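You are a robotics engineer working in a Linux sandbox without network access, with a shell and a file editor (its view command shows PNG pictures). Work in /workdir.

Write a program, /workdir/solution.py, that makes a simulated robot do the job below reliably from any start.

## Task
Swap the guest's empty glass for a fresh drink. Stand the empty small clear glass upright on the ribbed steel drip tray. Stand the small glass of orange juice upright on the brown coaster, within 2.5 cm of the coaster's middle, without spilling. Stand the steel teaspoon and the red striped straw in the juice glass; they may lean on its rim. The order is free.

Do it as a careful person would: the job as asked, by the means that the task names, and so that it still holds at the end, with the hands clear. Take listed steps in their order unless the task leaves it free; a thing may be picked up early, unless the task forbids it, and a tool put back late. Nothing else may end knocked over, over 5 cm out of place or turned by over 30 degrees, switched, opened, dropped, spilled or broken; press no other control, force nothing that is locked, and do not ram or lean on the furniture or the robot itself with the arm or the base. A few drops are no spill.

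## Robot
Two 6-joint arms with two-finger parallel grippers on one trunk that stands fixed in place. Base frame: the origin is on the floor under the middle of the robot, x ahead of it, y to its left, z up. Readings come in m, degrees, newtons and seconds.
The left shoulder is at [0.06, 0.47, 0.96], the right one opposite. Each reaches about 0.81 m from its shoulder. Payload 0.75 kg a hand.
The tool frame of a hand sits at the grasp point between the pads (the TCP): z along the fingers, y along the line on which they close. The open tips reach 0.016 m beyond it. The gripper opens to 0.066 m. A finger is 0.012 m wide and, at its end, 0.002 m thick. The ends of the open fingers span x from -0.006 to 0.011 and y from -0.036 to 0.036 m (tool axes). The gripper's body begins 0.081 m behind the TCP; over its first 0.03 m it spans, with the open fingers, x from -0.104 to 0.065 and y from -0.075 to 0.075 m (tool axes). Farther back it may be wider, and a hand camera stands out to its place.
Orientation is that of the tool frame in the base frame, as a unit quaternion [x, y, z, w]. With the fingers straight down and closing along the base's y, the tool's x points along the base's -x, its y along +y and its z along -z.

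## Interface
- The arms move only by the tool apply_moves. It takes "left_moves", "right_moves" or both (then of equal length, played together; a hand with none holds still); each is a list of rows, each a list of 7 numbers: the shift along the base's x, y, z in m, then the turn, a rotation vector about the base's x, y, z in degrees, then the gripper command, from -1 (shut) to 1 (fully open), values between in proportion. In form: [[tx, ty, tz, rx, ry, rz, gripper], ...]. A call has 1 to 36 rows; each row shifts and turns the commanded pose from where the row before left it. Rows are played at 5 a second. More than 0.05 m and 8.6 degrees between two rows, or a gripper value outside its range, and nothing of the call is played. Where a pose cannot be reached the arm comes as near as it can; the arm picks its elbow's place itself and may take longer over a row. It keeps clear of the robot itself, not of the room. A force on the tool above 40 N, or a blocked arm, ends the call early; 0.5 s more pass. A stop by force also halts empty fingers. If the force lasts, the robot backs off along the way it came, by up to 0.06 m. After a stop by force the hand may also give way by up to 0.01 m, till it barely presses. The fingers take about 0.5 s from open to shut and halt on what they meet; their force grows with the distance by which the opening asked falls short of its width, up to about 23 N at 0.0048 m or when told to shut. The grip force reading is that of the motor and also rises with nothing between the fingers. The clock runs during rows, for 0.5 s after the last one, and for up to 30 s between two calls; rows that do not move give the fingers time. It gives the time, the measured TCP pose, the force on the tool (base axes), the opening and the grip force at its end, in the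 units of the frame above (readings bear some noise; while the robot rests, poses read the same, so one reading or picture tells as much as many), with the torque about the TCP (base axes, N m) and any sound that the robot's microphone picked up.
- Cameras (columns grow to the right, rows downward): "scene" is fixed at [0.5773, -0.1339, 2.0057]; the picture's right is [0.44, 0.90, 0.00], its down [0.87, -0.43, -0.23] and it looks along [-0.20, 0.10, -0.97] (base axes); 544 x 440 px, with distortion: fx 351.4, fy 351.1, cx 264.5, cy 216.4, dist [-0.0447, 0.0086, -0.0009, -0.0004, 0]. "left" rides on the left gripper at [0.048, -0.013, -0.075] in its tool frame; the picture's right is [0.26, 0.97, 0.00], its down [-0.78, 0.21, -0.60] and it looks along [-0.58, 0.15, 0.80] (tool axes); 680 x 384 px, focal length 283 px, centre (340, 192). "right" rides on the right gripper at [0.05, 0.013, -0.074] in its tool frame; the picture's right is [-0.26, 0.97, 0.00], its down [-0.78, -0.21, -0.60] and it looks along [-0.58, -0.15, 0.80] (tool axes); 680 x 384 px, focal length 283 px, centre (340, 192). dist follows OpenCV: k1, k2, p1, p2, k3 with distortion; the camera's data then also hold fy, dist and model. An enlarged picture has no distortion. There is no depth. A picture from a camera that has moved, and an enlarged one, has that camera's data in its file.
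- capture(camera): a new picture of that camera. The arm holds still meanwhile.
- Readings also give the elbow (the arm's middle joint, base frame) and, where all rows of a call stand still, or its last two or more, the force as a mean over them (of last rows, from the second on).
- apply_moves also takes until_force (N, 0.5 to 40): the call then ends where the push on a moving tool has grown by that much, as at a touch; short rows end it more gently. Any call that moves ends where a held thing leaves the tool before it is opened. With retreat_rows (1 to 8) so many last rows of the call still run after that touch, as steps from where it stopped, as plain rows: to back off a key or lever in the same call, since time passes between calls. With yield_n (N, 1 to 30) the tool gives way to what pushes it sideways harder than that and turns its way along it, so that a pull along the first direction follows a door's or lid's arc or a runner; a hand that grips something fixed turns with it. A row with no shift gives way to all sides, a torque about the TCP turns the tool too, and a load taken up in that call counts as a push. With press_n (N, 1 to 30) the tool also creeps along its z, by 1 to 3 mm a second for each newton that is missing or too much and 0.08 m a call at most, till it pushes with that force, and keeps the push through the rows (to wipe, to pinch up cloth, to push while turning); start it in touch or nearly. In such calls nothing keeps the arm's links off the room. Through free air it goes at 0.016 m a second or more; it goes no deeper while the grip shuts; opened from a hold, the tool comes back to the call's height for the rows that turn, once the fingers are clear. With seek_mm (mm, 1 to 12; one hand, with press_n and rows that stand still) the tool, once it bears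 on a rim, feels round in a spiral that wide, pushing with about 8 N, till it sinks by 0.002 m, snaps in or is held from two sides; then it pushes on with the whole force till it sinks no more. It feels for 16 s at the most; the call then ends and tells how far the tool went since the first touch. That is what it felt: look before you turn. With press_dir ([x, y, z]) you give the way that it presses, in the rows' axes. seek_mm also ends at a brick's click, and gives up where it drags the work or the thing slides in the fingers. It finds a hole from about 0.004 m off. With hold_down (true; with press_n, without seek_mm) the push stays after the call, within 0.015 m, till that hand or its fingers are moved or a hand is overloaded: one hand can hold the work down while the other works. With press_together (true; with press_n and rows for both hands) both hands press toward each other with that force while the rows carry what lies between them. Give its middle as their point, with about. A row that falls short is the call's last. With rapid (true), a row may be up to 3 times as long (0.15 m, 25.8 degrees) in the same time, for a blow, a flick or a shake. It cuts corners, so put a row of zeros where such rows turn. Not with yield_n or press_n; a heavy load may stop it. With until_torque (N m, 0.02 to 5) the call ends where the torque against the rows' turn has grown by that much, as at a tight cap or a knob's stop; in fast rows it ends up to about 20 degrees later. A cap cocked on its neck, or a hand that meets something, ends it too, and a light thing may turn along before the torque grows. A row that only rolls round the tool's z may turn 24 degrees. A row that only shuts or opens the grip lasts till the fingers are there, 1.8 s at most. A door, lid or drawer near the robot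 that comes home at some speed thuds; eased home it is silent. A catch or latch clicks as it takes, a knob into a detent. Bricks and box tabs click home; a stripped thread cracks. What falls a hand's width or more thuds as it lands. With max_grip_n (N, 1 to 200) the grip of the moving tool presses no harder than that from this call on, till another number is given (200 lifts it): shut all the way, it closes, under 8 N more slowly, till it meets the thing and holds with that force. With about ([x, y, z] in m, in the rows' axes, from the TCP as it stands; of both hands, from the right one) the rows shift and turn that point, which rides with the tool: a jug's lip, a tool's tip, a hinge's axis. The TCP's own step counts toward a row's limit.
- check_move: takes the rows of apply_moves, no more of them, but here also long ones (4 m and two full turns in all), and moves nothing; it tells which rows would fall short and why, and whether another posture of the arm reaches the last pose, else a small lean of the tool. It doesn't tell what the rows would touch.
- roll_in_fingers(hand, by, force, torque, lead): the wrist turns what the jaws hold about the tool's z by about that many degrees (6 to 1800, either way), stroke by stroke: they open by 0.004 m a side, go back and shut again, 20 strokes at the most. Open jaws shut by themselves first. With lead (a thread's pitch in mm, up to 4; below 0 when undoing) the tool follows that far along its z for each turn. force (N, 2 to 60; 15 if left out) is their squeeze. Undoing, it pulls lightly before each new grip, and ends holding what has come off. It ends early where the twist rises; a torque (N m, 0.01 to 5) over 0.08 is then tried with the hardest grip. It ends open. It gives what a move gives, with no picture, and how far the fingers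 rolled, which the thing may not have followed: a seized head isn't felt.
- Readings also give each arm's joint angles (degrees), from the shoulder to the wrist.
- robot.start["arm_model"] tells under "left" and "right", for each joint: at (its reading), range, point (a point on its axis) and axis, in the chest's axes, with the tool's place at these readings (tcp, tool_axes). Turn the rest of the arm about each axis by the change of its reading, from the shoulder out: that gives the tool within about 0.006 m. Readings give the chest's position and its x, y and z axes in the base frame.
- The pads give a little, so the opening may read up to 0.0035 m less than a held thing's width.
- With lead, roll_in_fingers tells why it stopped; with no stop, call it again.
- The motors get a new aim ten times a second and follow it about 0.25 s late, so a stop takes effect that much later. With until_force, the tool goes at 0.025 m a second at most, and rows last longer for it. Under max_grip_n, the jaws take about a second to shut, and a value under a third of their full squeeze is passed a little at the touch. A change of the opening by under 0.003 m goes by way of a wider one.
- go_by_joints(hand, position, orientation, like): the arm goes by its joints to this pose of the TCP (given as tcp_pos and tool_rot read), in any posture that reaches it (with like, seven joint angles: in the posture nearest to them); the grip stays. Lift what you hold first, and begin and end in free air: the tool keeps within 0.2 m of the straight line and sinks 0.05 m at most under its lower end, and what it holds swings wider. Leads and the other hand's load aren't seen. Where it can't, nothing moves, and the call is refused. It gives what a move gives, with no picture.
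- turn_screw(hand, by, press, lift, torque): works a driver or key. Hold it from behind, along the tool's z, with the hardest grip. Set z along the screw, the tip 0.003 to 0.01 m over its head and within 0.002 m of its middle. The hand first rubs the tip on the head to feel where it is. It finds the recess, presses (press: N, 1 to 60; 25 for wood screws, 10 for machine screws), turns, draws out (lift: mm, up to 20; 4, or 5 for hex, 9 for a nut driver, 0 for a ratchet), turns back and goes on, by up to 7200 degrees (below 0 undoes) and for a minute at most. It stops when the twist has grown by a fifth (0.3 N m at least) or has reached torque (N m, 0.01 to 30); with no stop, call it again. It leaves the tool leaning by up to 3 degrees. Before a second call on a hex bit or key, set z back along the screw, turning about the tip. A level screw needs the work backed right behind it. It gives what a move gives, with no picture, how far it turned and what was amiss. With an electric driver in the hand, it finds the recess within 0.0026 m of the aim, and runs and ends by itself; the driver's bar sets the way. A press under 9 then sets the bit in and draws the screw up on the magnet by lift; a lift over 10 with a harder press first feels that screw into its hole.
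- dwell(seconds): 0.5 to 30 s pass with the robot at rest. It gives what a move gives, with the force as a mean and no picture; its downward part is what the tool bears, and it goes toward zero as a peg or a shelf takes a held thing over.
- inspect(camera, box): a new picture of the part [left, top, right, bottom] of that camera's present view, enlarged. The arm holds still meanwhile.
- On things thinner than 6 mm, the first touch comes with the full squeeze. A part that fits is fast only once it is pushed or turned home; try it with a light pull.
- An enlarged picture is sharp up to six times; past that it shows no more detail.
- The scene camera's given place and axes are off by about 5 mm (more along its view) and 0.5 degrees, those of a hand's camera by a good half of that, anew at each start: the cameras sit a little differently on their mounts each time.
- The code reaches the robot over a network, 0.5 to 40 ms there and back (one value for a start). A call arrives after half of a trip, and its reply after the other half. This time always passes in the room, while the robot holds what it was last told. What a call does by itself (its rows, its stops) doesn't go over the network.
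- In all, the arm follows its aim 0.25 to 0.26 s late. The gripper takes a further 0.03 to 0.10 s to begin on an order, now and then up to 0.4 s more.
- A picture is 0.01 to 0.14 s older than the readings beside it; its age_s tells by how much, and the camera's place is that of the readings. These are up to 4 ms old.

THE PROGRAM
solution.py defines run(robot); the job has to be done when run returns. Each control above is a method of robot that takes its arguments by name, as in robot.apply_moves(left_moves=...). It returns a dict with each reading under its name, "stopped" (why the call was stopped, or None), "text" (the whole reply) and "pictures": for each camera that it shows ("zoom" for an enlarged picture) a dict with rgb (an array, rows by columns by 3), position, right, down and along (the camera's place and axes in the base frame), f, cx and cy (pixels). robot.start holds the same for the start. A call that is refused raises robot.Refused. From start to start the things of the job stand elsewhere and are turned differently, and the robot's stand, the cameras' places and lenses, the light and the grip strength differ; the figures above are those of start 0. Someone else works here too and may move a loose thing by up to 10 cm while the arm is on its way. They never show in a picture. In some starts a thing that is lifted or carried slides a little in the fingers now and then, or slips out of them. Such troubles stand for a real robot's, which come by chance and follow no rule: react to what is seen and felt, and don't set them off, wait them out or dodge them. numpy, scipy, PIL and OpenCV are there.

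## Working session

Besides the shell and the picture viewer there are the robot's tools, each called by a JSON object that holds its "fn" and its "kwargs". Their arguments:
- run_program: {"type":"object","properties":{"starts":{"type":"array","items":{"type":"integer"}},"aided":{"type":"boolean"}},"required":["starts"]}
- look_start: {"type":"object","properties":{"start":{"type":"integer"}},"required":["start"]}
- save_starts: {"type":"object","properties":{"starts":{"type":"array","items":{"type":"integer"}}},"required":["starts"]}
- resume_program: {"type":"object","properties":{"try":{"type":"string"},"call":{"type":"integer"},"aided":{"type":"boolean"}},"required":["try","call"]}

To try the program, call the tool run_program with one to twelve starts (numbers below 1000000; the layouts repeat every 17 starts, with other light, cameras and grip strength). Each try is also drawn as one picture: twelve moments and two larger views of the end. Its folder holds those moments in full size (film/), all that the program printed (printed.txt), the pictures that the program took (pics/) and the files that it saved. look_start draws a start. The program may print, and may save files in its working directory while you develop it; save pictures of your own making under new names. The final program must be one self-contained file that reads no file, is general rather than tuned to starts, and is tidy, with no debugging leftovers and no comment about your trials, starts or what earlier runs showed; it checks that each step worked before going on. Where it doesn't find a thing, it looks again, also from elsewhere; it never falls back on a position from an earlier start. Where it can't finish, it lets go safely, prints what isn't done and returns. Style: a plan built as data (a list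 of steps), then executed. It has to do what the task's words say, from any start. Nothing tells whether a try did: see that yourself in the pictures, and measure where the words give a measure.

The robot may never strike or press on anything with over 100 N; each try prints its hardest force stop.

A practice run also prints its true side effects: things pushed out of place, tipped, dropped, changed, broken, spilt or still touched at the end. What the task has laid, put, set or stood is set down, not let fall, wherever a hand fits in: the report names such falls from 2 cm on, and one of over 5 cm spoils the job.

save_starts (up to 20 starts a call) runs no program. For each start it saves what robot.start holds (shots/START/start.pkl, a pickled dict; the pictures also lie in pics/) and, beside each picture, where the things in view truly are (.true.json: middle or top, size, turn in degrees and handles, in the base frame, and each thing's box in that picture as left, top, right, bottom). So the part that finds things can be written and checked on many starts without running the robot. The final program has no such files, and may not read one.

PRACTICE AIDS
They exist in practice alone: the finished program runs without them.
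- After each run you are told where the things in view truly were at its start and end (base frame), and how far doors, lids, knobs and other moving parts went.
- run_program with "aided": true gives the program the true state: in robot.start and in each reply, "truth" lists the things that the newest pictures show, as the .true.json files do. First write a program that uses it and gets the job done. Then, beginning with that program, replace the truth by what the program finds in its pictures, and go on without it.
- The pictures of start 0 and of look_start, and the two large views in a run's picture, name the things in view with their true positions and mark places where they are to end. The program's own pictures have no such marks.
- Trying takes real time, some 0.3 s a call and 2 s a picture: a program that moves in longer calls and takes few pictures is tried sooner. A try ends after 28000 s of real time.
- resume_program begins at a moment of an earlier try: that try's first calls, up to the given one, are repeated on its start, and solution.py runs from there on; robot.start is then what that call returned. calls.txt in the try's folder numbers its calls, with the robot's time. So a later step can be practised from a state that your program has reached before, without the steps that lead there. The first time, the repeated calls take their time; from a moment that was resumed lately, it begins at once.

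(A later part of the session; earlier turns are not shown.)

View /tmp/m.png

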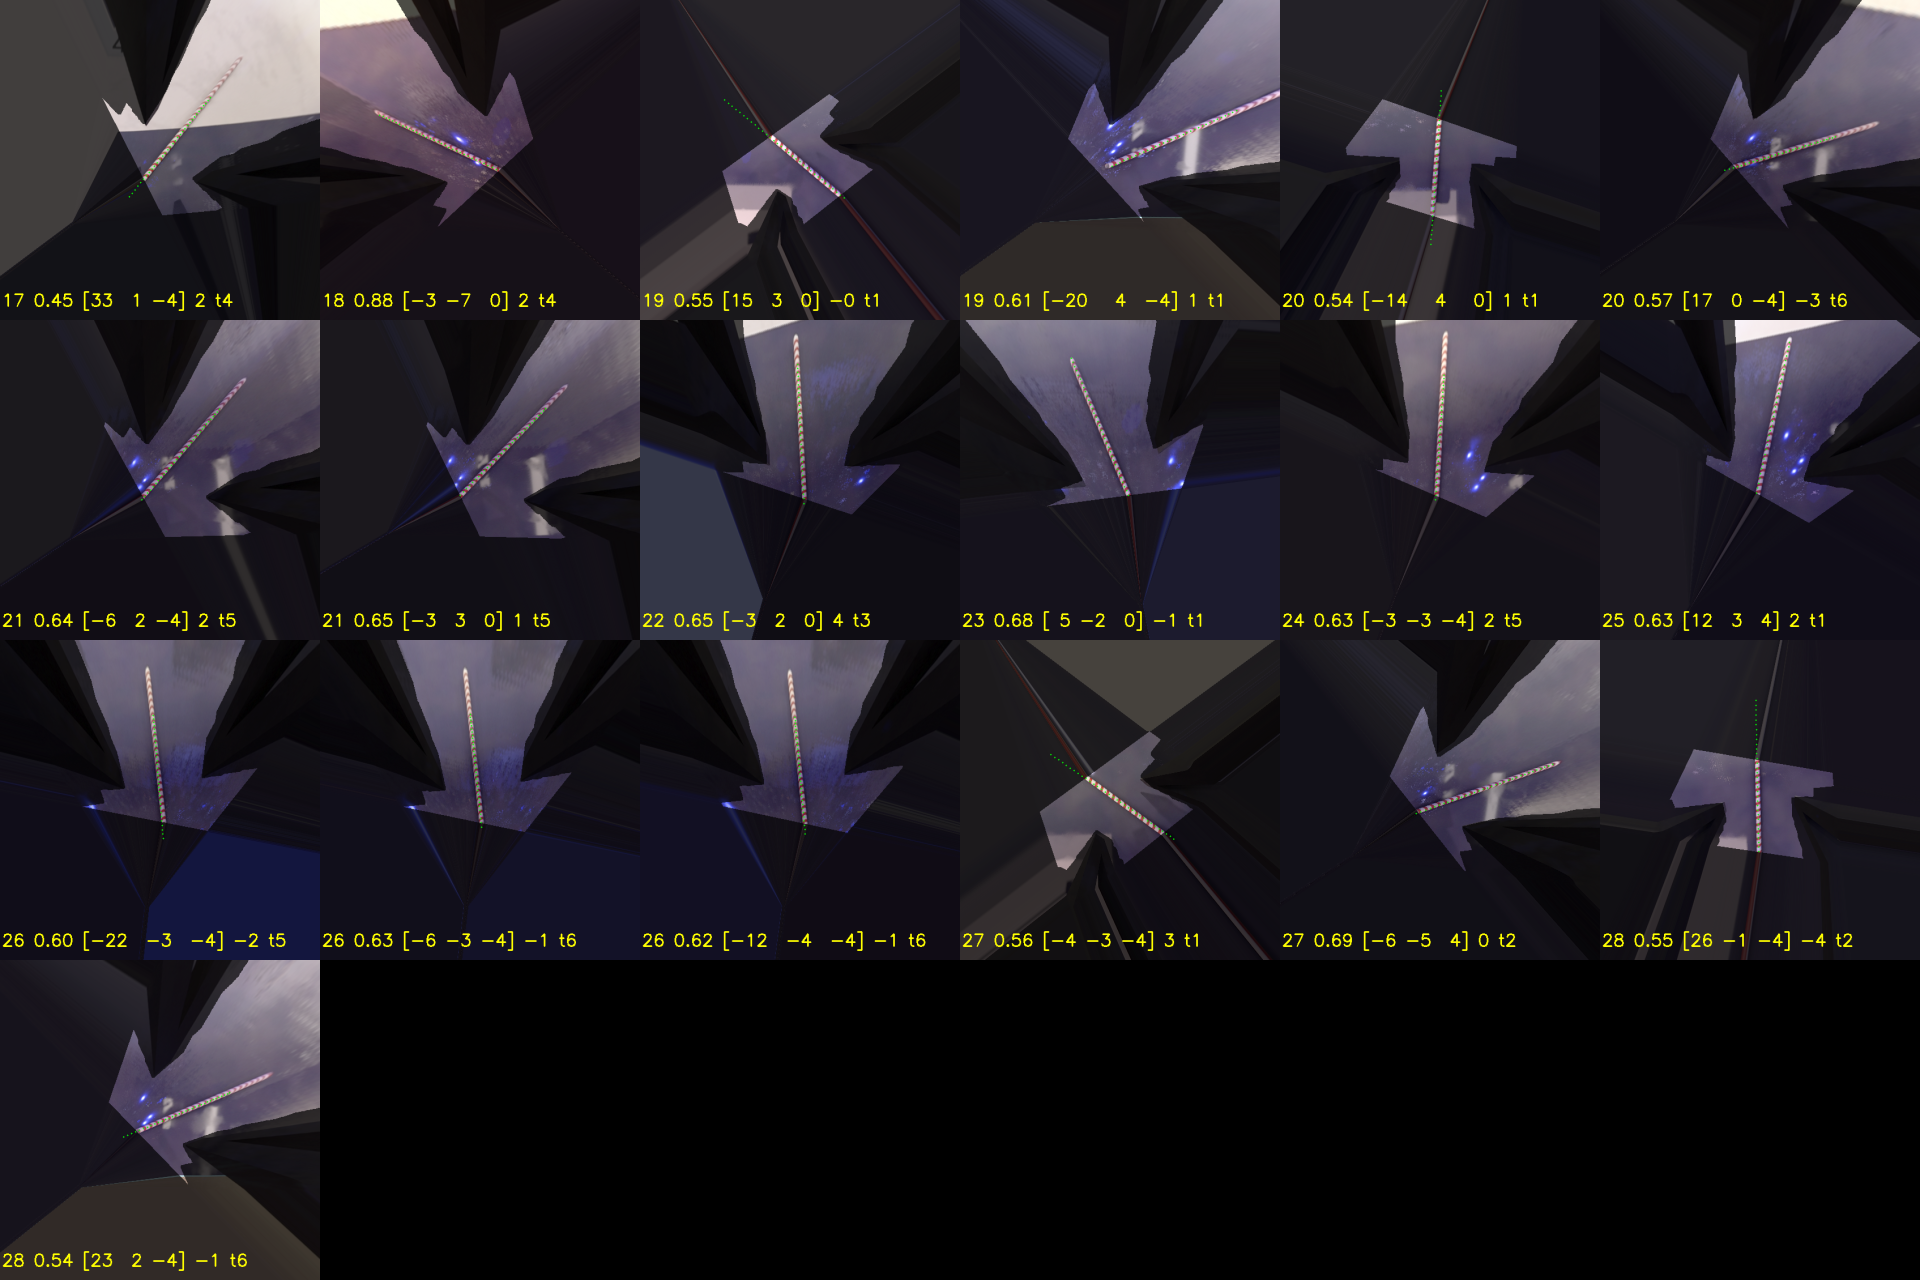

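```bash
cd /workdir && ls -la . src dev runs | head -100 && cat src/a_base.py
```

```text
.:
total 84
drwxr-xr-x  8 agent agent  4096 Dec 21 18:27 .
drwxr-xr-x 22 root  root   4096 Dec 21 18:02 ..
drwxr-xr-x  2 agent agent  4096 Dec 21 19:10 dev
-rw-r--r--  1 agent agent   635 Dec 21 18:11 kin0.py
-rw-r--r--  1 agent agent   713 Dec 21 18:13 mont.py
drwxr-xr-x  2 agent agent  4096 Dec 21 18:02 pics
drwxr-xr-x 32 agent agent  4096 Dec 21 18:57 runs
drwxr-xr-x 19 agent agent  4096 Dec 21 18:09 shots
-rw-r--r--  1 agent agent 38101 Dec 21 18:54 solution.py
drwxr-xr-x  2 agent agent  4096 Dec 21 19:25 src
drwxr-xr-x  3 agent agent  4096 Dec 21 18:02 start0
-rw-r--r--  1 agent agent   516 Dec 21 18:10 truths.py

dev:
total 60
drwxr-xr-x 2 agent agent 4096 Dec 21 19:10 .
drwxr-xr-x 8 agent agent 4096 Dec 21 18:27 ..
-rw-r--r-- 1 agent agent  751 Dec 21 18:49 data.py
-rw-r--r-- 1 agent agent 1547 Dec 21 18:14 e1.py
-rw-r--r-- 1 agent agent 1535 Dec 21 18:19 e2.py
-rw-r--r-- 1 agent agent  772 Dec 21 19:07 exp_eval.py
-rw-r--r-- 1 agent agent 3148 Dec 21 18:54 exp_spoon.py
-rw-r--r-- 1 agent agent 1750 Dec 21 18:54 harness.py
-rw-r--r-- 1 agent agent  686 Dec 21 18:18 jerr.py
-rw-r--r-- 1 agent agent 1308 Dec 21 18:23 jfit.py
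-rw-r--r-- 1 agent agent 3660 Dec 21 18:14 lib0.py
-rw-r--r-- 1 agent agent 1474 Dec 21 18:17 ov.py
-rw-r--r-- 1 agent agent 1606 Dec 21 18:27 plantest.py
-rw-r--r-- 1 agent agent 2946 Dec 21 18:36 truth_eyes.py
-rw-r--r-- 1 agent agent 1971 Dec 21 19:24 vis.py

runs:
total 128
drwxr-xr-x 32 agent agent 4096 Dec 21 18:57 .
drwxr-xr-x  8 agent agent 4096 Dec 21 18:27 ..
drwxr-xr-x  4 agent agent 4096 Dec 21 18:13 002_start15
drwxr-xr-x  4 agent agent 4096 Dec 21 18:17 003_start15
drwxr-xr-x  4 agent agent 4096 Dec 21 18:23 004_start15
drwxr-xr-x  4 agent agent 4096 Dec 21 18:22 004_start3
drwxr-xr-x  4 agent agent 4096 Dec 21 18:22 004_start40
drwxr-xr-x  4 agent agent 4096 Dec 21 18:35 005_start15
drwxr-xr-x  4 agent agent 4096 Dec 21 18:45 006_start17
drwxr-xr-x  4 agent agent 4096 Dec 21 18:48 006_start18
drwxr-xr-x  4 agent agent 4096 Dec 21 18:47 006_start19
drwxr-xr-x  4 agent agent 4096 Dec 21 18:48 006_start20
drwxr-xr-x  4 agent agent 4096 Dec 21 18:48 006_start21
drwxr-xr-x  4 agent agent 4096 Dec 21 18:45 006_start22
drwxr-xr-x  4 agent agent 4096 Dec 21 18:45 006_start23
drwxr-xr-x  4 agent agent 4096 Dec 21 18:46 006_start24
drwxr-xr-x  4 agent agent 4096 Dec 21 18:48 006_start25
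drwxr-xr-x  4 agent agent 4096 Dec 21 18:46 006_start26
drwxr-xr-x  4 agent agent 4096 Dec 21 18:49 006_start27
drwxr-xr-x  4 agent agent 4096 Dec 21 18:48 006_start28
drwxr-xr-x  4 agent agent 4096 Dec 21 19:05 007_start17
drwxr-xr-x  4 agent agent 4096 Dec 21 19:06 007_start18
drwxr-xr-x  4 agent agent 4096 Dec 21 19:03 007_start19
drwxr-xr-x  4 agent agent 4096 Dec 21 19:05 007_start20
drwxr-xr-x  4 agent agent 4096 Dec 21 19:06 007_start21
drwxr-xr-x  4 agent agent 4096 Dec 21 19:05 007_start22
drwxr-xr-x  4 agent agent 4096 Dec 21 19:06 007_start23
drwxr-xr-x  4 agent agent 4096 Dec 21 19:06 007_start24
drwxr-xr-x  4 agent agent 4096 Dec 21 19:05 007_start25
drwxr-xr-x  4 agent agent 4096 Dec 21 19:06 007_start26
drwxr-xr-x  4 agent agent 4096 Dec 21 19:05 007_start27
drwxr-xr-x  4 agent agent 4096 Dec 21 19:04 007_start28

src:
total 56
drwxr-xr-x 2 agent agent  4096 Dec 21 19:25 .
drwxr-xr-x 8 agent agent  4096 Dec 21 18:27 ..
-rw-r--r-- 1 agent agent 13224 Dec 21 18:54 a_base.py
-rw-r--r-- 1 agent agent  9349 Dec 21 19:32 b_vision.py
-rw-r--r-- 1 agent agent  9221 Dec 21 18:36 c_plan.py
-rw-r--r-- 1 agent agent  7812 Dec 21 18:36 d_job.py
"""Swap a guest's empty glass for a glass of juice with a teaspoon and a straw in it.

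The scene camera finds the things; the hand camera lines the fingers up with them.
The glasses are wider than the gripper opens, so they are pinched by the rim and
carried just above the counter. Spoon and straw are picked up near their upper end
and set into the glass already leaning. Every step is checked and, if need be, redone.
"""
from dataclasses import dataclass, field, replace
from itertools import product

import cv2
import numpy as np
from scipy.optimize import least_squares
from scipy.spatial.transform import Rotation

rad = np.radians
UP = np.array([0.0, 0.0, 1.0])

# The counter and the things on it (m).
COUNTER = 0.900
GLASS_HEIGHT, GLASS_FLOOR = 0.085, 0.008
RIM_RADIUS, FOOT_RADIUS, WALL_SLOPE = 0.038, 0.028, rad(7)
JUICE_LEVEL, JUICE_RADIUS = 0.045, 0.031
COASTER_RADIUS, COASTER_HEIGHT = 0.050, 0.006
TRAY_SIZE, TRAY_HEIGHT = (0.160, 0.190), 0.011
LENGTH = {"spoon": 0.140, "straw": 0.197}
AXIS_HEIGHT = {"spoon": 0.006, "straw": 0.003}

# The arms: shoulder to elbow, elbow to wrist, wrist to TCP (m).
UPPER_ARM, FOREARM, HAND = np.array([0.0595, 0.0, 0.3]), 0.3, 0.2
WRIST_REACH = 0.590
JOINT_LOW = rad([-110, -60, 0, -120, 20, -168])
JOINT_HIGH = rad([110, 66, 150, 120, 120, 168])
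JOINT_LAG = rad([0.15, 0.92, 0.45, 0.10, 0.20, 0.05])
FULL_OPENING, FINGERTIP = 0.066, 0.016


class Trouble(Exception):
    """An attempt at a step has failed."""


# ---------------------------------------------------------------- geometry

def turn(vector):
    return Rotation.from_rotvec(vector).as_matrix()


def turn_vector(matrix):
    return Rotation.from_matrix(matrix).as_rotvec()


def about_y(angle):
    c, s = np.cos(angle), np.sin(angle)
    return np.array([[c, 0.0, s], [0.0, 1.0, 0.0], [-s, 0.0, c]])


def about_z(angle):
    c, s = np.cos(angle), np.sin(angle)
    return np.array([[c, -s, 0.0], [s, c, 0.0], [0.0, 0.0, 1.0]])


def heading(angle):
    return np.array([np.cos(angle), np.sin(angle), 0.0])


def angle_of(vector):
    return float(np.arctan2(vector[1], vector[0]))


def wrap(angle):
    return (angle + np.pi) % (2 * np.pi) - np.pi


def apart(a, b):
    """The level distance between two points."""
    return float(np.hypot(a[0] - b[0], a[1] - b[1]))


def at_height(point, z):
    return np.array([point[0], point[1], z])


def circle(centre, radius, count):
    angles = np.arange(count) * 2 * np.pi / count
    return centre + radius * np.c_[np.cos(angles), np.sin(angles), np.zeros(count)]


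def eased(count):
    """Fractions of a way that start and end slowly."""
    t = np.arange(1, count + 1) / count
    return 0.5 * t + 0.25 * (1 - np.cos(np.pi * t))


@dataclass
class Pose:
    pos: np.ndarray
    rot: np.ndarray

    def shifted(self, shift):
        return Pose(self.pos + shift, self.rot)

    def backed(self, distance):
        return self.shifted(-distance * self.rot[:, 2])

    def turned(self, rotation, pivot):
        return Pose(pivot + rotation @ (self.pos - pivot), rotation @ self.rot)

    def to_base(self, points):
        return points @ self.rot.T + self.pos

    def to_tool(self, points):
        return (points - self.pos) @ self.rot

    def towards(self, other, t):
        step = turn(t * turn_vector(other.rot @ self.rot.T))
        return Pose(self.pos + t * (other.pos - self.pos), step @ self.rot)


@dataclass
class Thing:
    """pos is the middle of its underside. yaw points to a rod's foot (the spoon's bowl)."""
    name: str
    pos: np.ndarray
    yaw: float = 0.0
    score: float = 0.0
    standing: np.ndarray = None

    def points(self):
        """Points on its outside, for keeping clear of it."""
        if self.standing is not None:
            return np.linspace(*self.standing, 20)
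        along, across = heading(self.yaw), heading(self.yaw + np.pi / 2)
        if self.name == "straw":
            return self.pos + 0.006 * UP + np.outer(np.linspace(-0.5, 0.5, 25), along * LENGTH["straw"])
        if self.name == "spoon":
            handle = self.pos + np.outer(np.linspace(-0.5, 0.5, 18), along * LENGTH["spoon"])
            return np.vstack([handle, circle(self.pos + 0.047 * along, 0.015, 10)]) + 0.012 * UP
        if self.name == "coaster":
            return np.vstack([circle(self.pos + COASTER_HEIGHT * UP, COASTER_RADIUS * k, 24) for k in (0.5, 1)])
        if self.name == "tray":
            grid = np.array(list(product(np.linspace(-0.5, 0.5, 11), repeat=2))) * TRAY_SIZE
            return self.pos + TRAY_HEIGHT * UP + grid @ np.array([along, across])
        return np.vstack([circle(self.pos + k * GLASS_HEIGHT * UP, FOOT_RADIUS + k * (RIM_RADIUS - FOOT_RADIUS), 20)
                          for k in np.linspace(0, 1, 6)])


def hand_boxes(opening):
    """The hand as boxes in the tool frame: their low corners and their high corners."""
    boxes = [((-0.104, -0.035, -0.150), (0.0, 0.035, -0.081)),
             ((-0.035, -0.078, -0.125), (0.035, 0.078, -0.075)),
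             ((0.0, -0.030, -0.125), (0.070, 0.030, -0.070)),
             ((-0.040, -0.040, -0.240), (0.040, 0.040, -0.125))]
    stations = [0.0, 0.008, 0.018, 0.030, 0.045, 0.092]
    for near, far in zip(stations, stations[1:]):
        wide, outer = min(0.006 + 0.33 * far, 0.032), opening / 2 + 0.002 + 0.42 * far
        for low, high in ((opening / 2, outer), (-outer, -opening / 2)):
            boxes.append(((-wide, low, FINGERTIP - far), (wide, high, FINGERTIP - near)))
    return np.array(boxes).transpose(1, 0, 2)


def clearance(pose, boxes, points):
    """The least distance from the hand at this pose to any of the points."""
    local = pose.to_tool(points)
    local = local[np.linalg.norm(local + 0.1 * UP, axis=1) < 0.25][:, None]
    if not len(local):
        return 0.1
    outside = np.maximum(np.maximum(boxes[0] - local, local - boxes[1]), 0)
    return min(0.1, float(np.sqrt((outside ** 2).sum(axis=2).min())))


def lowest(pose, boxes):
    """The height of the boxes' lowest corner."""
    return float(pose.pos[2] + np.minimum(boxes[0] * pose.rot[2], boxes[1] * pose.rot[2]).sum(axis=1).min())


def gap(a, b):
    return float(np.sqrt(((a[:, None] - b) ** 2).sum(axis=2).min())) if len(a) and len(b) else 1.0


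# ---------------------------------------------------------------- the arms

class Arm:
    """One arm: its kinematics, and moves that make up for its joints' lag and sag."""

    def __init__(self, robot, side):
        self.robot, self.side = robot, side
        self.shoulder = np.array(robot.start["chest position"]) + robot.start["arm_model"][side]["point"][1]
        self.read(robot.start)
        self.command = self.pose
        self.aim = self.joints
        self.trend = np.zeros(6)
        self.trim_pos, self.trim_rot = np.zeros(3), np.zeros(3)
        self.opening = FULL_OPENING
        self.parked = False

    def read(self, reply):
        self.pose = Pose(np.array(reply[self.side + "_tcp_pos"]),
                         Rotation.from_quat(reply[self.side + "_tool_rot"]).as_matrix())
        self.joints = self.inverse(self.pose)
        self.width = reply[self.side + "_gripper_width"]
        self.push = reply[self.side + "_wrist_force"][2]

    def bearing(self, point):
        return angle_of(point - self.shoulder)

    def forward(self, q):
        upper = about_z(q[0]) @ about_y(q[1])
        fore = upper @ about_y(q[2])
        rot = fore @ about_z(q[3]) @ about_y(q[4]) @ about_z(q[5])
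        return Pose(self.shoulder + upper @ UPPER_ARM + FOREARM * fore[:, 2] + HAND * rot[:, 2], rot)

    def wrist(self, pose):
        return pose.pos - HAND * pose.rot[:, 2] - self.shoulder

    def inverse(self, pose):
        w, upper, offset = self.wrist(pose), np.linalg.norm(UPPER_ARM), np.arctan2(UPPER_ARM[0], UPPER_ARM[2])
        bend = np.arccos(np.clip((w @ w - upper ** 2 - FOREARM ** 2) / (2 * upper * FOREARM), -1, 1))
        lean = (np.arctan2(np.hypot(w[0], w[1]), w[2])
                - np.arctan2(FOREARM * np.sin(bend), upper + FOREARM * np.cos(bend)))
        m = (about_z(angle_of(w)) @ about_y(lean + bend)).T @ pose.rot
        return np.array([angle_of(w), lean - offset, bend + offset, np.arctan2(m[1, 2], m[0, 2]),
                         np.arccos(np.clip(m[2, 2], -1, 1)), np.arctan2(m[2, 1], -m[2, 0])])

    def strain(self, *poses):
        """How near the poses come to the arm's limits: 0 is easy, infinity out of reach."""
        worst = 0.0
        for pose in poses:
            spare = WRIST_REACH - np.linalg.norm(self.wrist(pose))
            if spare < 0:
                return np.inf
            q = self.inverse(pose)
            room = np.minimum(q - JOINT_LOW, JOINT_HIGH - q).min()
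            if room < 0:
                return np.inf
            worst = max(worst, max(0, 1 - spare / 0.03) ** 2 + max(0, 1 - room / rad(20)) ** 2 + 0.3 * q[3] ** 2)
        return worst

    def raised(self, pose, rise):
        """The pose so much higher, drawn in as far as the arm's length demands."""
        w = self.wrist(pose) + rise * UP
        out, most = np.hypot(w[0], w[1]), np.sqrt(max((WRIST_REACH - 0.005) ** 2 - w[2] ** 2, 0.01))
        return pose.shifted(rise * UP + min(0.0, most - out) * heading(angle_of(w)))

    def follow(self, path, opening=None, rest=0, free=True, **options):
        """Go through joint positions. In free air, what is missed at the end trims later commands."""
        if opening is not None:
            self.opening = opening
        if free and len(path):
            self.aim = self.joints
        commands = [self.command]
        for q in path:
            self.trend = np.clip(self.trend + (q - self.aim) / rad(0.12), -1, 1)
            self.aim = q
            ahead = self.forward(q + JOINT_LAG * self.trend)
            ahead, last = Pose(ahead.pos + self.trim_pos, turn(self.trim_rot) @ ahead.rot), commands[-1]
            parts = int(max(np.linalg.norm(ahead.pos - last.pos) / 0.048,
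                            np.linalg.norm(turn_vector(ahead.rot @ last.rot.T)) / rad(8.4))) + 1
            commands += [last.towards(ahead, (k + 1) / parts) for k in range(parts)]
        commands += [commands[-1]] * rest
        grip = float(np.clip(2 * self.opening / FULL_OPENING - 1, -1, 1))
        rows = [[*map(float, b.pos - a.pos), *map(float, np.degrees(turn_vector(b.rot @ a.rot.T))), grip]
                for a, b in zip(commands, commands[1:])]
        self.parked = False
        for first in range(0, len(rows), 36):
            reply = self.robot.apply_moves(**{self.side + "_moves": rows[first:first + 36]}, **options)
            self.read(reply)
            self.command = commands[min(first + 36, len(rows))]
            if reply["stopped"]:
                self.command, self.aim, self.trend = self.pose, self.joints, np.zeros(6)
                self.trim_pos, self.trim_rot = np.zeros(3), np.zeros(3)
                raise Trouble(f"the {self.side} arm stopped: {reply['stopped']}")
        if free and len(path):
            wanted = self.forward(self.aim)
            self.trim_pos = np.clip(self.trim_pos + 0.7 * (wanted.pos - self.pose.pos), -0.03, 0.03)
            self.trim_rot = np.clip(self.trim_rot + 0.7 * turn_vector(wanted.rot @ self.pose.rot.T), -0.08, 0.08)

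    def line_path(self, start, end, speed=0.12):
        turning = np.linalg.norm(turn_vector(end.rot @ start.rot.T))
        count = int(max(np.linalg.norm(end.pos - start.pos) / (0.2 * speed), turning / rad(40 * speed))) + 1
        return [self.inverse(start.towards(end, t)) for t in eased(count)]

    def swing_path(self, start, end, speed=0.2):
        a, b = self.inverse(start), self.inverse(end)
        count = int(np.linalg.norm((b - a) * [2, 2, 1.4, 1, 1, 1]) / rad(40 * speed)) + 1
        return [a + t * (b - a) for t in eased(count)]

    def line(self, pose, speed=0.12, **options):
        self.follow(self.line_path(self.forward(self.aim), pose, speed), **options)

    def settle(self, tolerance=0.002):
        """Take up what is still missing to the pose last asked for."""
        for _ in range(3):
            if np.linalg.norm(self.forward(self.aim).pos - self.pose.pos) > tolerance:
                self.follow([self.aim], rest=1)

    def grip(self, opening, **options):
        self.follow([], opening=opening, rest=2, **options)

    def touch_down(self, pose, above, below):
        """Sink from above the pose in small steps, till the hand stays behind its aim."""
        self.line(pose.shifted(above * UP), speed=0.06)
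        self.settle()
        missed = self.pose.pos[2] - self.forward(self.aim).pos[2]
        for height in np.arange(above - 0.004, -below, -0.004):
            self.follow([self.inverse(pose.shifted(height * UP))], free=False)
            if self.pose.pos[2] - (pose.pos[2] + height) - missed > 0.0045:
                return True
        return False

    def ease_off(self):
        """Take the push off what the hand has touched, without leaving it."""
        self.aim, self.trend = self.joints, np.zeros(6)
        self.follow([self.aim], free=False)
        for _ in range(3):
            if self.push > 2:
                self.trim_pos = self.trim_pos + 0.003 * UP
                self.follow([self.aim], free=False)
```

```bash
cd /workdir && cat src/b_vision.py
```

```text
# ---------------------------------------------------------------- seeing

UNSEEN_FIT = 0.2


def project(picture, points):
    rays = points - picture["position"]
    depth = np.maximum(rays @ picture["along"], 0.004)
    return np.stack([picture["cx"] + picture["f"] * (rays @ picture["right"]) / depth,
                     picture["cy"] + picture["f"] * (rays @ picture["down"]) / depth], axis=-1)


def ramp(value, low, high):
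    return np.clip((value - low) / (high - low), 0, 1)


def span(reach, step):
    return step * np.arange(-round(reach / step), round(reach / step) + 1)


class TopView:
    """A picture redrawn as if taken from above, true to scale at the height of its centre.

    Its layers tell how well each cell fits a colour, or hold the doubled angle of an edge in it.
    Edges that run along the ribs' direction, if one is given, are levelled out.
    """

    def __init__(self, picture, centre, half, cell, hidden=(), ribs=None):
        self.eye, self.centre, self.cell = np.array(picture["position"]), centre, cell
        self.middle = int(half / cell)
        x, y = np.mgrid[-self.middle:self.middle + 1, -self.middle:self.middle + 1] * cell
        self.places = centre + np.dstack([x, y, 0 * x])
        pixels = project(picture, self.places).astype(np.float32)
        clear = np.ones(picture["rgb"].shape[:2], np.float32)
        for corners in hidden:
            cv2.fillConvexPoly(clear, cv2.convexHull(project(picture, corners).astype(np.int32)), 0)
        self.seen = cv2.erode(cv2.remap(clear, pixels, None, cv2.INTER_NEAREST), np.ones((5, 5)), borderValue=0)
        self.rgb = cv2.remap(picture["rgb"], pixels, None, cv2.INTER_LINEAR, borderMode=cv2.BORDER_REPLICATE)
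        rgb = self.blur(self.rgb.astype(np.float32), 0.0004)
        self.layers = {name: layer * self.seen for name, layer in {**self.colours(rgb), **self.edges(rgb, ribs)}.items()}

    def blur(self, layer, width):
        return cv2.GaussianBlur(layer, (0, 0), width / self.cell)

    def colours(self, rgb):
        r, g, b = np.moveaxis(rgb, 2, 0) + 4
        green, blue = g / r, b / r
        orange = ramp(blue, 0.32, 0.18) * ramp(green, 0.33, 0.42) * ramp(r, 25, 45)
        cork = ramp(blue, 0.2, 0.35) * ramp(blue, 0.95, 0.8) * ramp(green, 0.9, 0.82) * ramp(green, 0.45, 0.55)
        red = ramp(green, 0.62, 0.48) * ramp(blue - green, -0.25, -0.15) * ramp(blue - green, 0.35, 0.2)
        return {"orange": orange, "cork": cork, "stripes": np.minimum(1, 3 * self.blur(red, 0.0015)),
                "cyan": ramp(green, 1.15, 1.3) * ramp(b / g, 1.5, 1.3) * ramp(g, 50, 80)}

    def edges(self, rgb, ribs):
        bright = np.log(rgb + 15)
        if ribs is not None:
            shifts = np.outer(span(0.009, 0.003), heading(ribs)) / self.cell
            bright -= np.median([cv2.warpAffine(bright, np.array([[1, 0, y], [0, 1, x]]), bright.shape[:2],
                                                borderMode=cv2.BORDER_REPLICATE) for x, y, _ in shifts], axis=0)
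        dx, dy = (cv2.Scharr(bright, -1, *order, scale=0.001 / 32 / self.cell) for order in ((0, 1), (1, 0)))
        along, across, power = (self.blur(part.sum(axis=2), 0.0008)
                                for part in (dx * dx - dy * dy, 2 * dx * dy, dx * dx + dy * dy))
        noise = 1.5 * np.median(power[self.seen > 0]) if self.seen.any() else 0.0
        around = 0.5 * (power + self.blur(power, 0.003)) + noise
        return {"edge": (along + 1j * across) / (around + 1e-4), "glint": (along + 1j * across) / (around + GL)}

    def spread(self, heights):
        """How much larger things at these heights are drawn."""
        return (self.eye[2] - self.centre[2]) / np.maximum(self.eye[2] - heights, 0.01)

    def flatten(self, points):
        return self.eye + (points - self.eye) * self.spread(points[..., 2:])

    def match(self, part, pose, shifts):
        """How well a part of a shape fits at the pose, shifted by each pair of the shifts along x and y."""
        points, weights, layer = pose.to_base(part.points), part.weights, self.layers[part.layer]
        if part.tangents is not None:
            ways = self.flatten(pose.to_base(part.points + 0.01 * part.tangents)) - self.flatten(points)
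            weights = -weights * np.exp(-2j * np.arctan2(ways[:, 1], ways[:, 0]))
        cells = (self.flatten(points) - self.centre)[:, :2, None] + self.spread(points[:, 2, None, None]) * shifts
        cells = np.clip(np.rint(cells / self.cell).astype(np.int32) + self.middle, 0, 2 * self.middle)
        cells = cells[:, 0, :, None] * len(layer) + cells[:, 1, None, :]
        found = np.tensordot(weights.astype(layer.dtype), layer.take(cells), 1).real
        wanted = part.weights.clip(0).astype(np.float32)
        unseen = wanted.sum() - np.tensordot(wanted, self.seen.take(cells), 1)
        return np.maximum((found + UNSEEN_FIT * unseen) / wanted.sum(), 0.01)

    def fit(self, thing, shape, shifts, yaws=(0.0,), rises=(0.0,), tilts=(0.0,)):
        """The thing shifted, turned and raised to where its shape fits best.

        The tilts, about the view's centre, allow for a camera that looks up or down more than it is read to.
        """
        level = heading(angle_of(self.centre - self.eye) + np.pi / 2)
        best = replace(thing, score=0.0)
        for yaw, rise, tilt in product(thing.yaw + np.array(yaws), rises, tilts):
            pose = Pose(thing.pos + rise * UP, about_z(yaw)).turned(turn(tilt * level), self.centre)
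            scores = np.prod([self.match(part, pose, shifts) for part in shape], axis=0) ** (1 / len(shape))
            scores *= 1 - 5 * tilt ** 2 - 1000 * rise ** 2
            row, column = np.unravel_index(scores.argmax(), scores.shape)
            if scores[row, column] > best.score:
                best = replace(thing, pos=thing.pos + [shifts[row], shifts[column], rise], yaw=wrap(yaw),
                               score=float(scores[row, column]))
                best.tilt=tilt
        return best
GL=.06


@dataclass
class Part:
    """Points of a shape at which a layer is to be found, or (weight below 0) not to be."""
    layer: str
    points: np.ndarray
    weights: np.ndarray
    tangents: np.ndarray = None


def patch(layer, inside, outside):
    weights = np.r_[np.full(len(inside), 1 / len(inside)), np.full(len(outside), -0.7 / len(outside))]
    return Part(layer, np.vstack([inside, outside]), weights)


def outline(layer, curves, weights=None):
    counts = [len(curve) for curve in curves]
    return Part(layer, np.vstack(curves), np.repeat(weights or [1.0] * len(curves), counts),
                np.vstack([np.gradient(curve, axis=0) for curve in curves]))


def mirrored(curve):
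    return [curve, curve * [1, -1, 1]]


def spoon_shape():
    x = np.linspace(-0.064, 0.018, 15)
    side = np.c_[x, np.interp(x, [-0.04, 0.018], [0.004, 0.002]),
                 np.interp(x, [-0.064, -0.045, 0.0], [0.002, 0.004, 0.012])]
    end = circle(np.array([-0.0655, 0.0, 0.002]), 0.004, 12)[4:9]
    beyond = np.linspace([-0.075, 0.004, 0.002], [-0.085, 0.004, 0.002], 3)
    radii = np.array([0.0222, 0.014, 0.0])
    normals = circle(0 * UP, 1.0, 28)[np.r_[-13:14]] * radii
    bowl = normals * radii / np.linalg.norm(normals, axis=1, keepdims=True) + [0.0475, 0.0, 0.008]
    return [outline("glint", [*mirrored(side[3:]), *mirrored(side[:3]), end, *mirrored(beyond)],
                    [1, 1, 2, 2, 2, -2, -2]), outline("glint", [bowl])]


def straw_shape():
    axis = np.linspace([-0.096, 0, 0.003], [0.096, 0, 0.003], 33)
    beyond = np.linspace([0.102, 0, 0.003], [0.116, 0, 0.003], 6)
    return [patch("stripes", axis, np.vstack([beyond, beyond * [-1, 1, 1], *mirrored(axis[::3] + [0, 0.01, 0])]))]


def tray_shape():
    (a, b), z = np.array(TRAY_SIZE) / 2, TRAY_HEIGHT
    ribs = [np.linspace([x, 0.014 - b, z], [x, b - 0.014, z], 4) for x in np.linspace(0.008 - a, a - 0.008, 15)]
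    return [outline("edge", ribs), outline("edge", mirrored(np.linspace([-a, b - 0.003, z], [a, b - 0.003, z], 12)))]


def coaster_shape():
    top = COASTER_HEIGHT * UP
    return [patch("cork", circle(top, COASTER_RADIUS - 0.005, 32), circle(top, COASTER_RADIUS + 0.005, 32)),
            outline("edge", [circle(top, COASTER_RADIUS, 48)])]


def juice_shape():
    top = JUICE_LEVEL * UP
    inside = np.vstack([circle(top, 0.9 * JUICE_RADIUS, 20), circle(top, 0.55 * JUICE_RADIUS, 8)])
    return [patch("orange", inside, circle(top, JUICE_RADIUS + 0.005, 20)),
            outline("edge", [circle(top, JUICE_RADIUS, 40)])]


def glass_shape(sight):
    """The rim, the foot, and the flanks as they stand out to an eye that lies so far from the foot."""
    above_apex = sight[2] * np.tan(WALL_SLOPE) + FOOT_RADIUS
    aside = np.arccos(min(1.0, above_apex / np.hypot(sight[0], sight[1])))
    flanks = [np.linspace(FOOT_RADIUS * way, RIM_RADIUS * way + GLASS_HEIGHT * UP, 2 + int(8 * aside))
              for way in (heading(angle_of(sight) + aside), heading(angle_of(sight) - aside))]
    return [outline("edge", [circle(GLASS_HEIGHT * UP, RIM_RADIUS - 0.001, 56), *flanks,
                             circle(0.004 * UP, FOOT_RADIUS - 0.001, 20)])]


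SHAPES = {"juice": juice_shape(), "coaster": coaster_shape(), "tray": tray_shape(),
          "spoon": spoon_shape(), "straw": straw_shape()}
SYMMETRY = {"spoon": 360, "straw": 180, "tray": 180}
```

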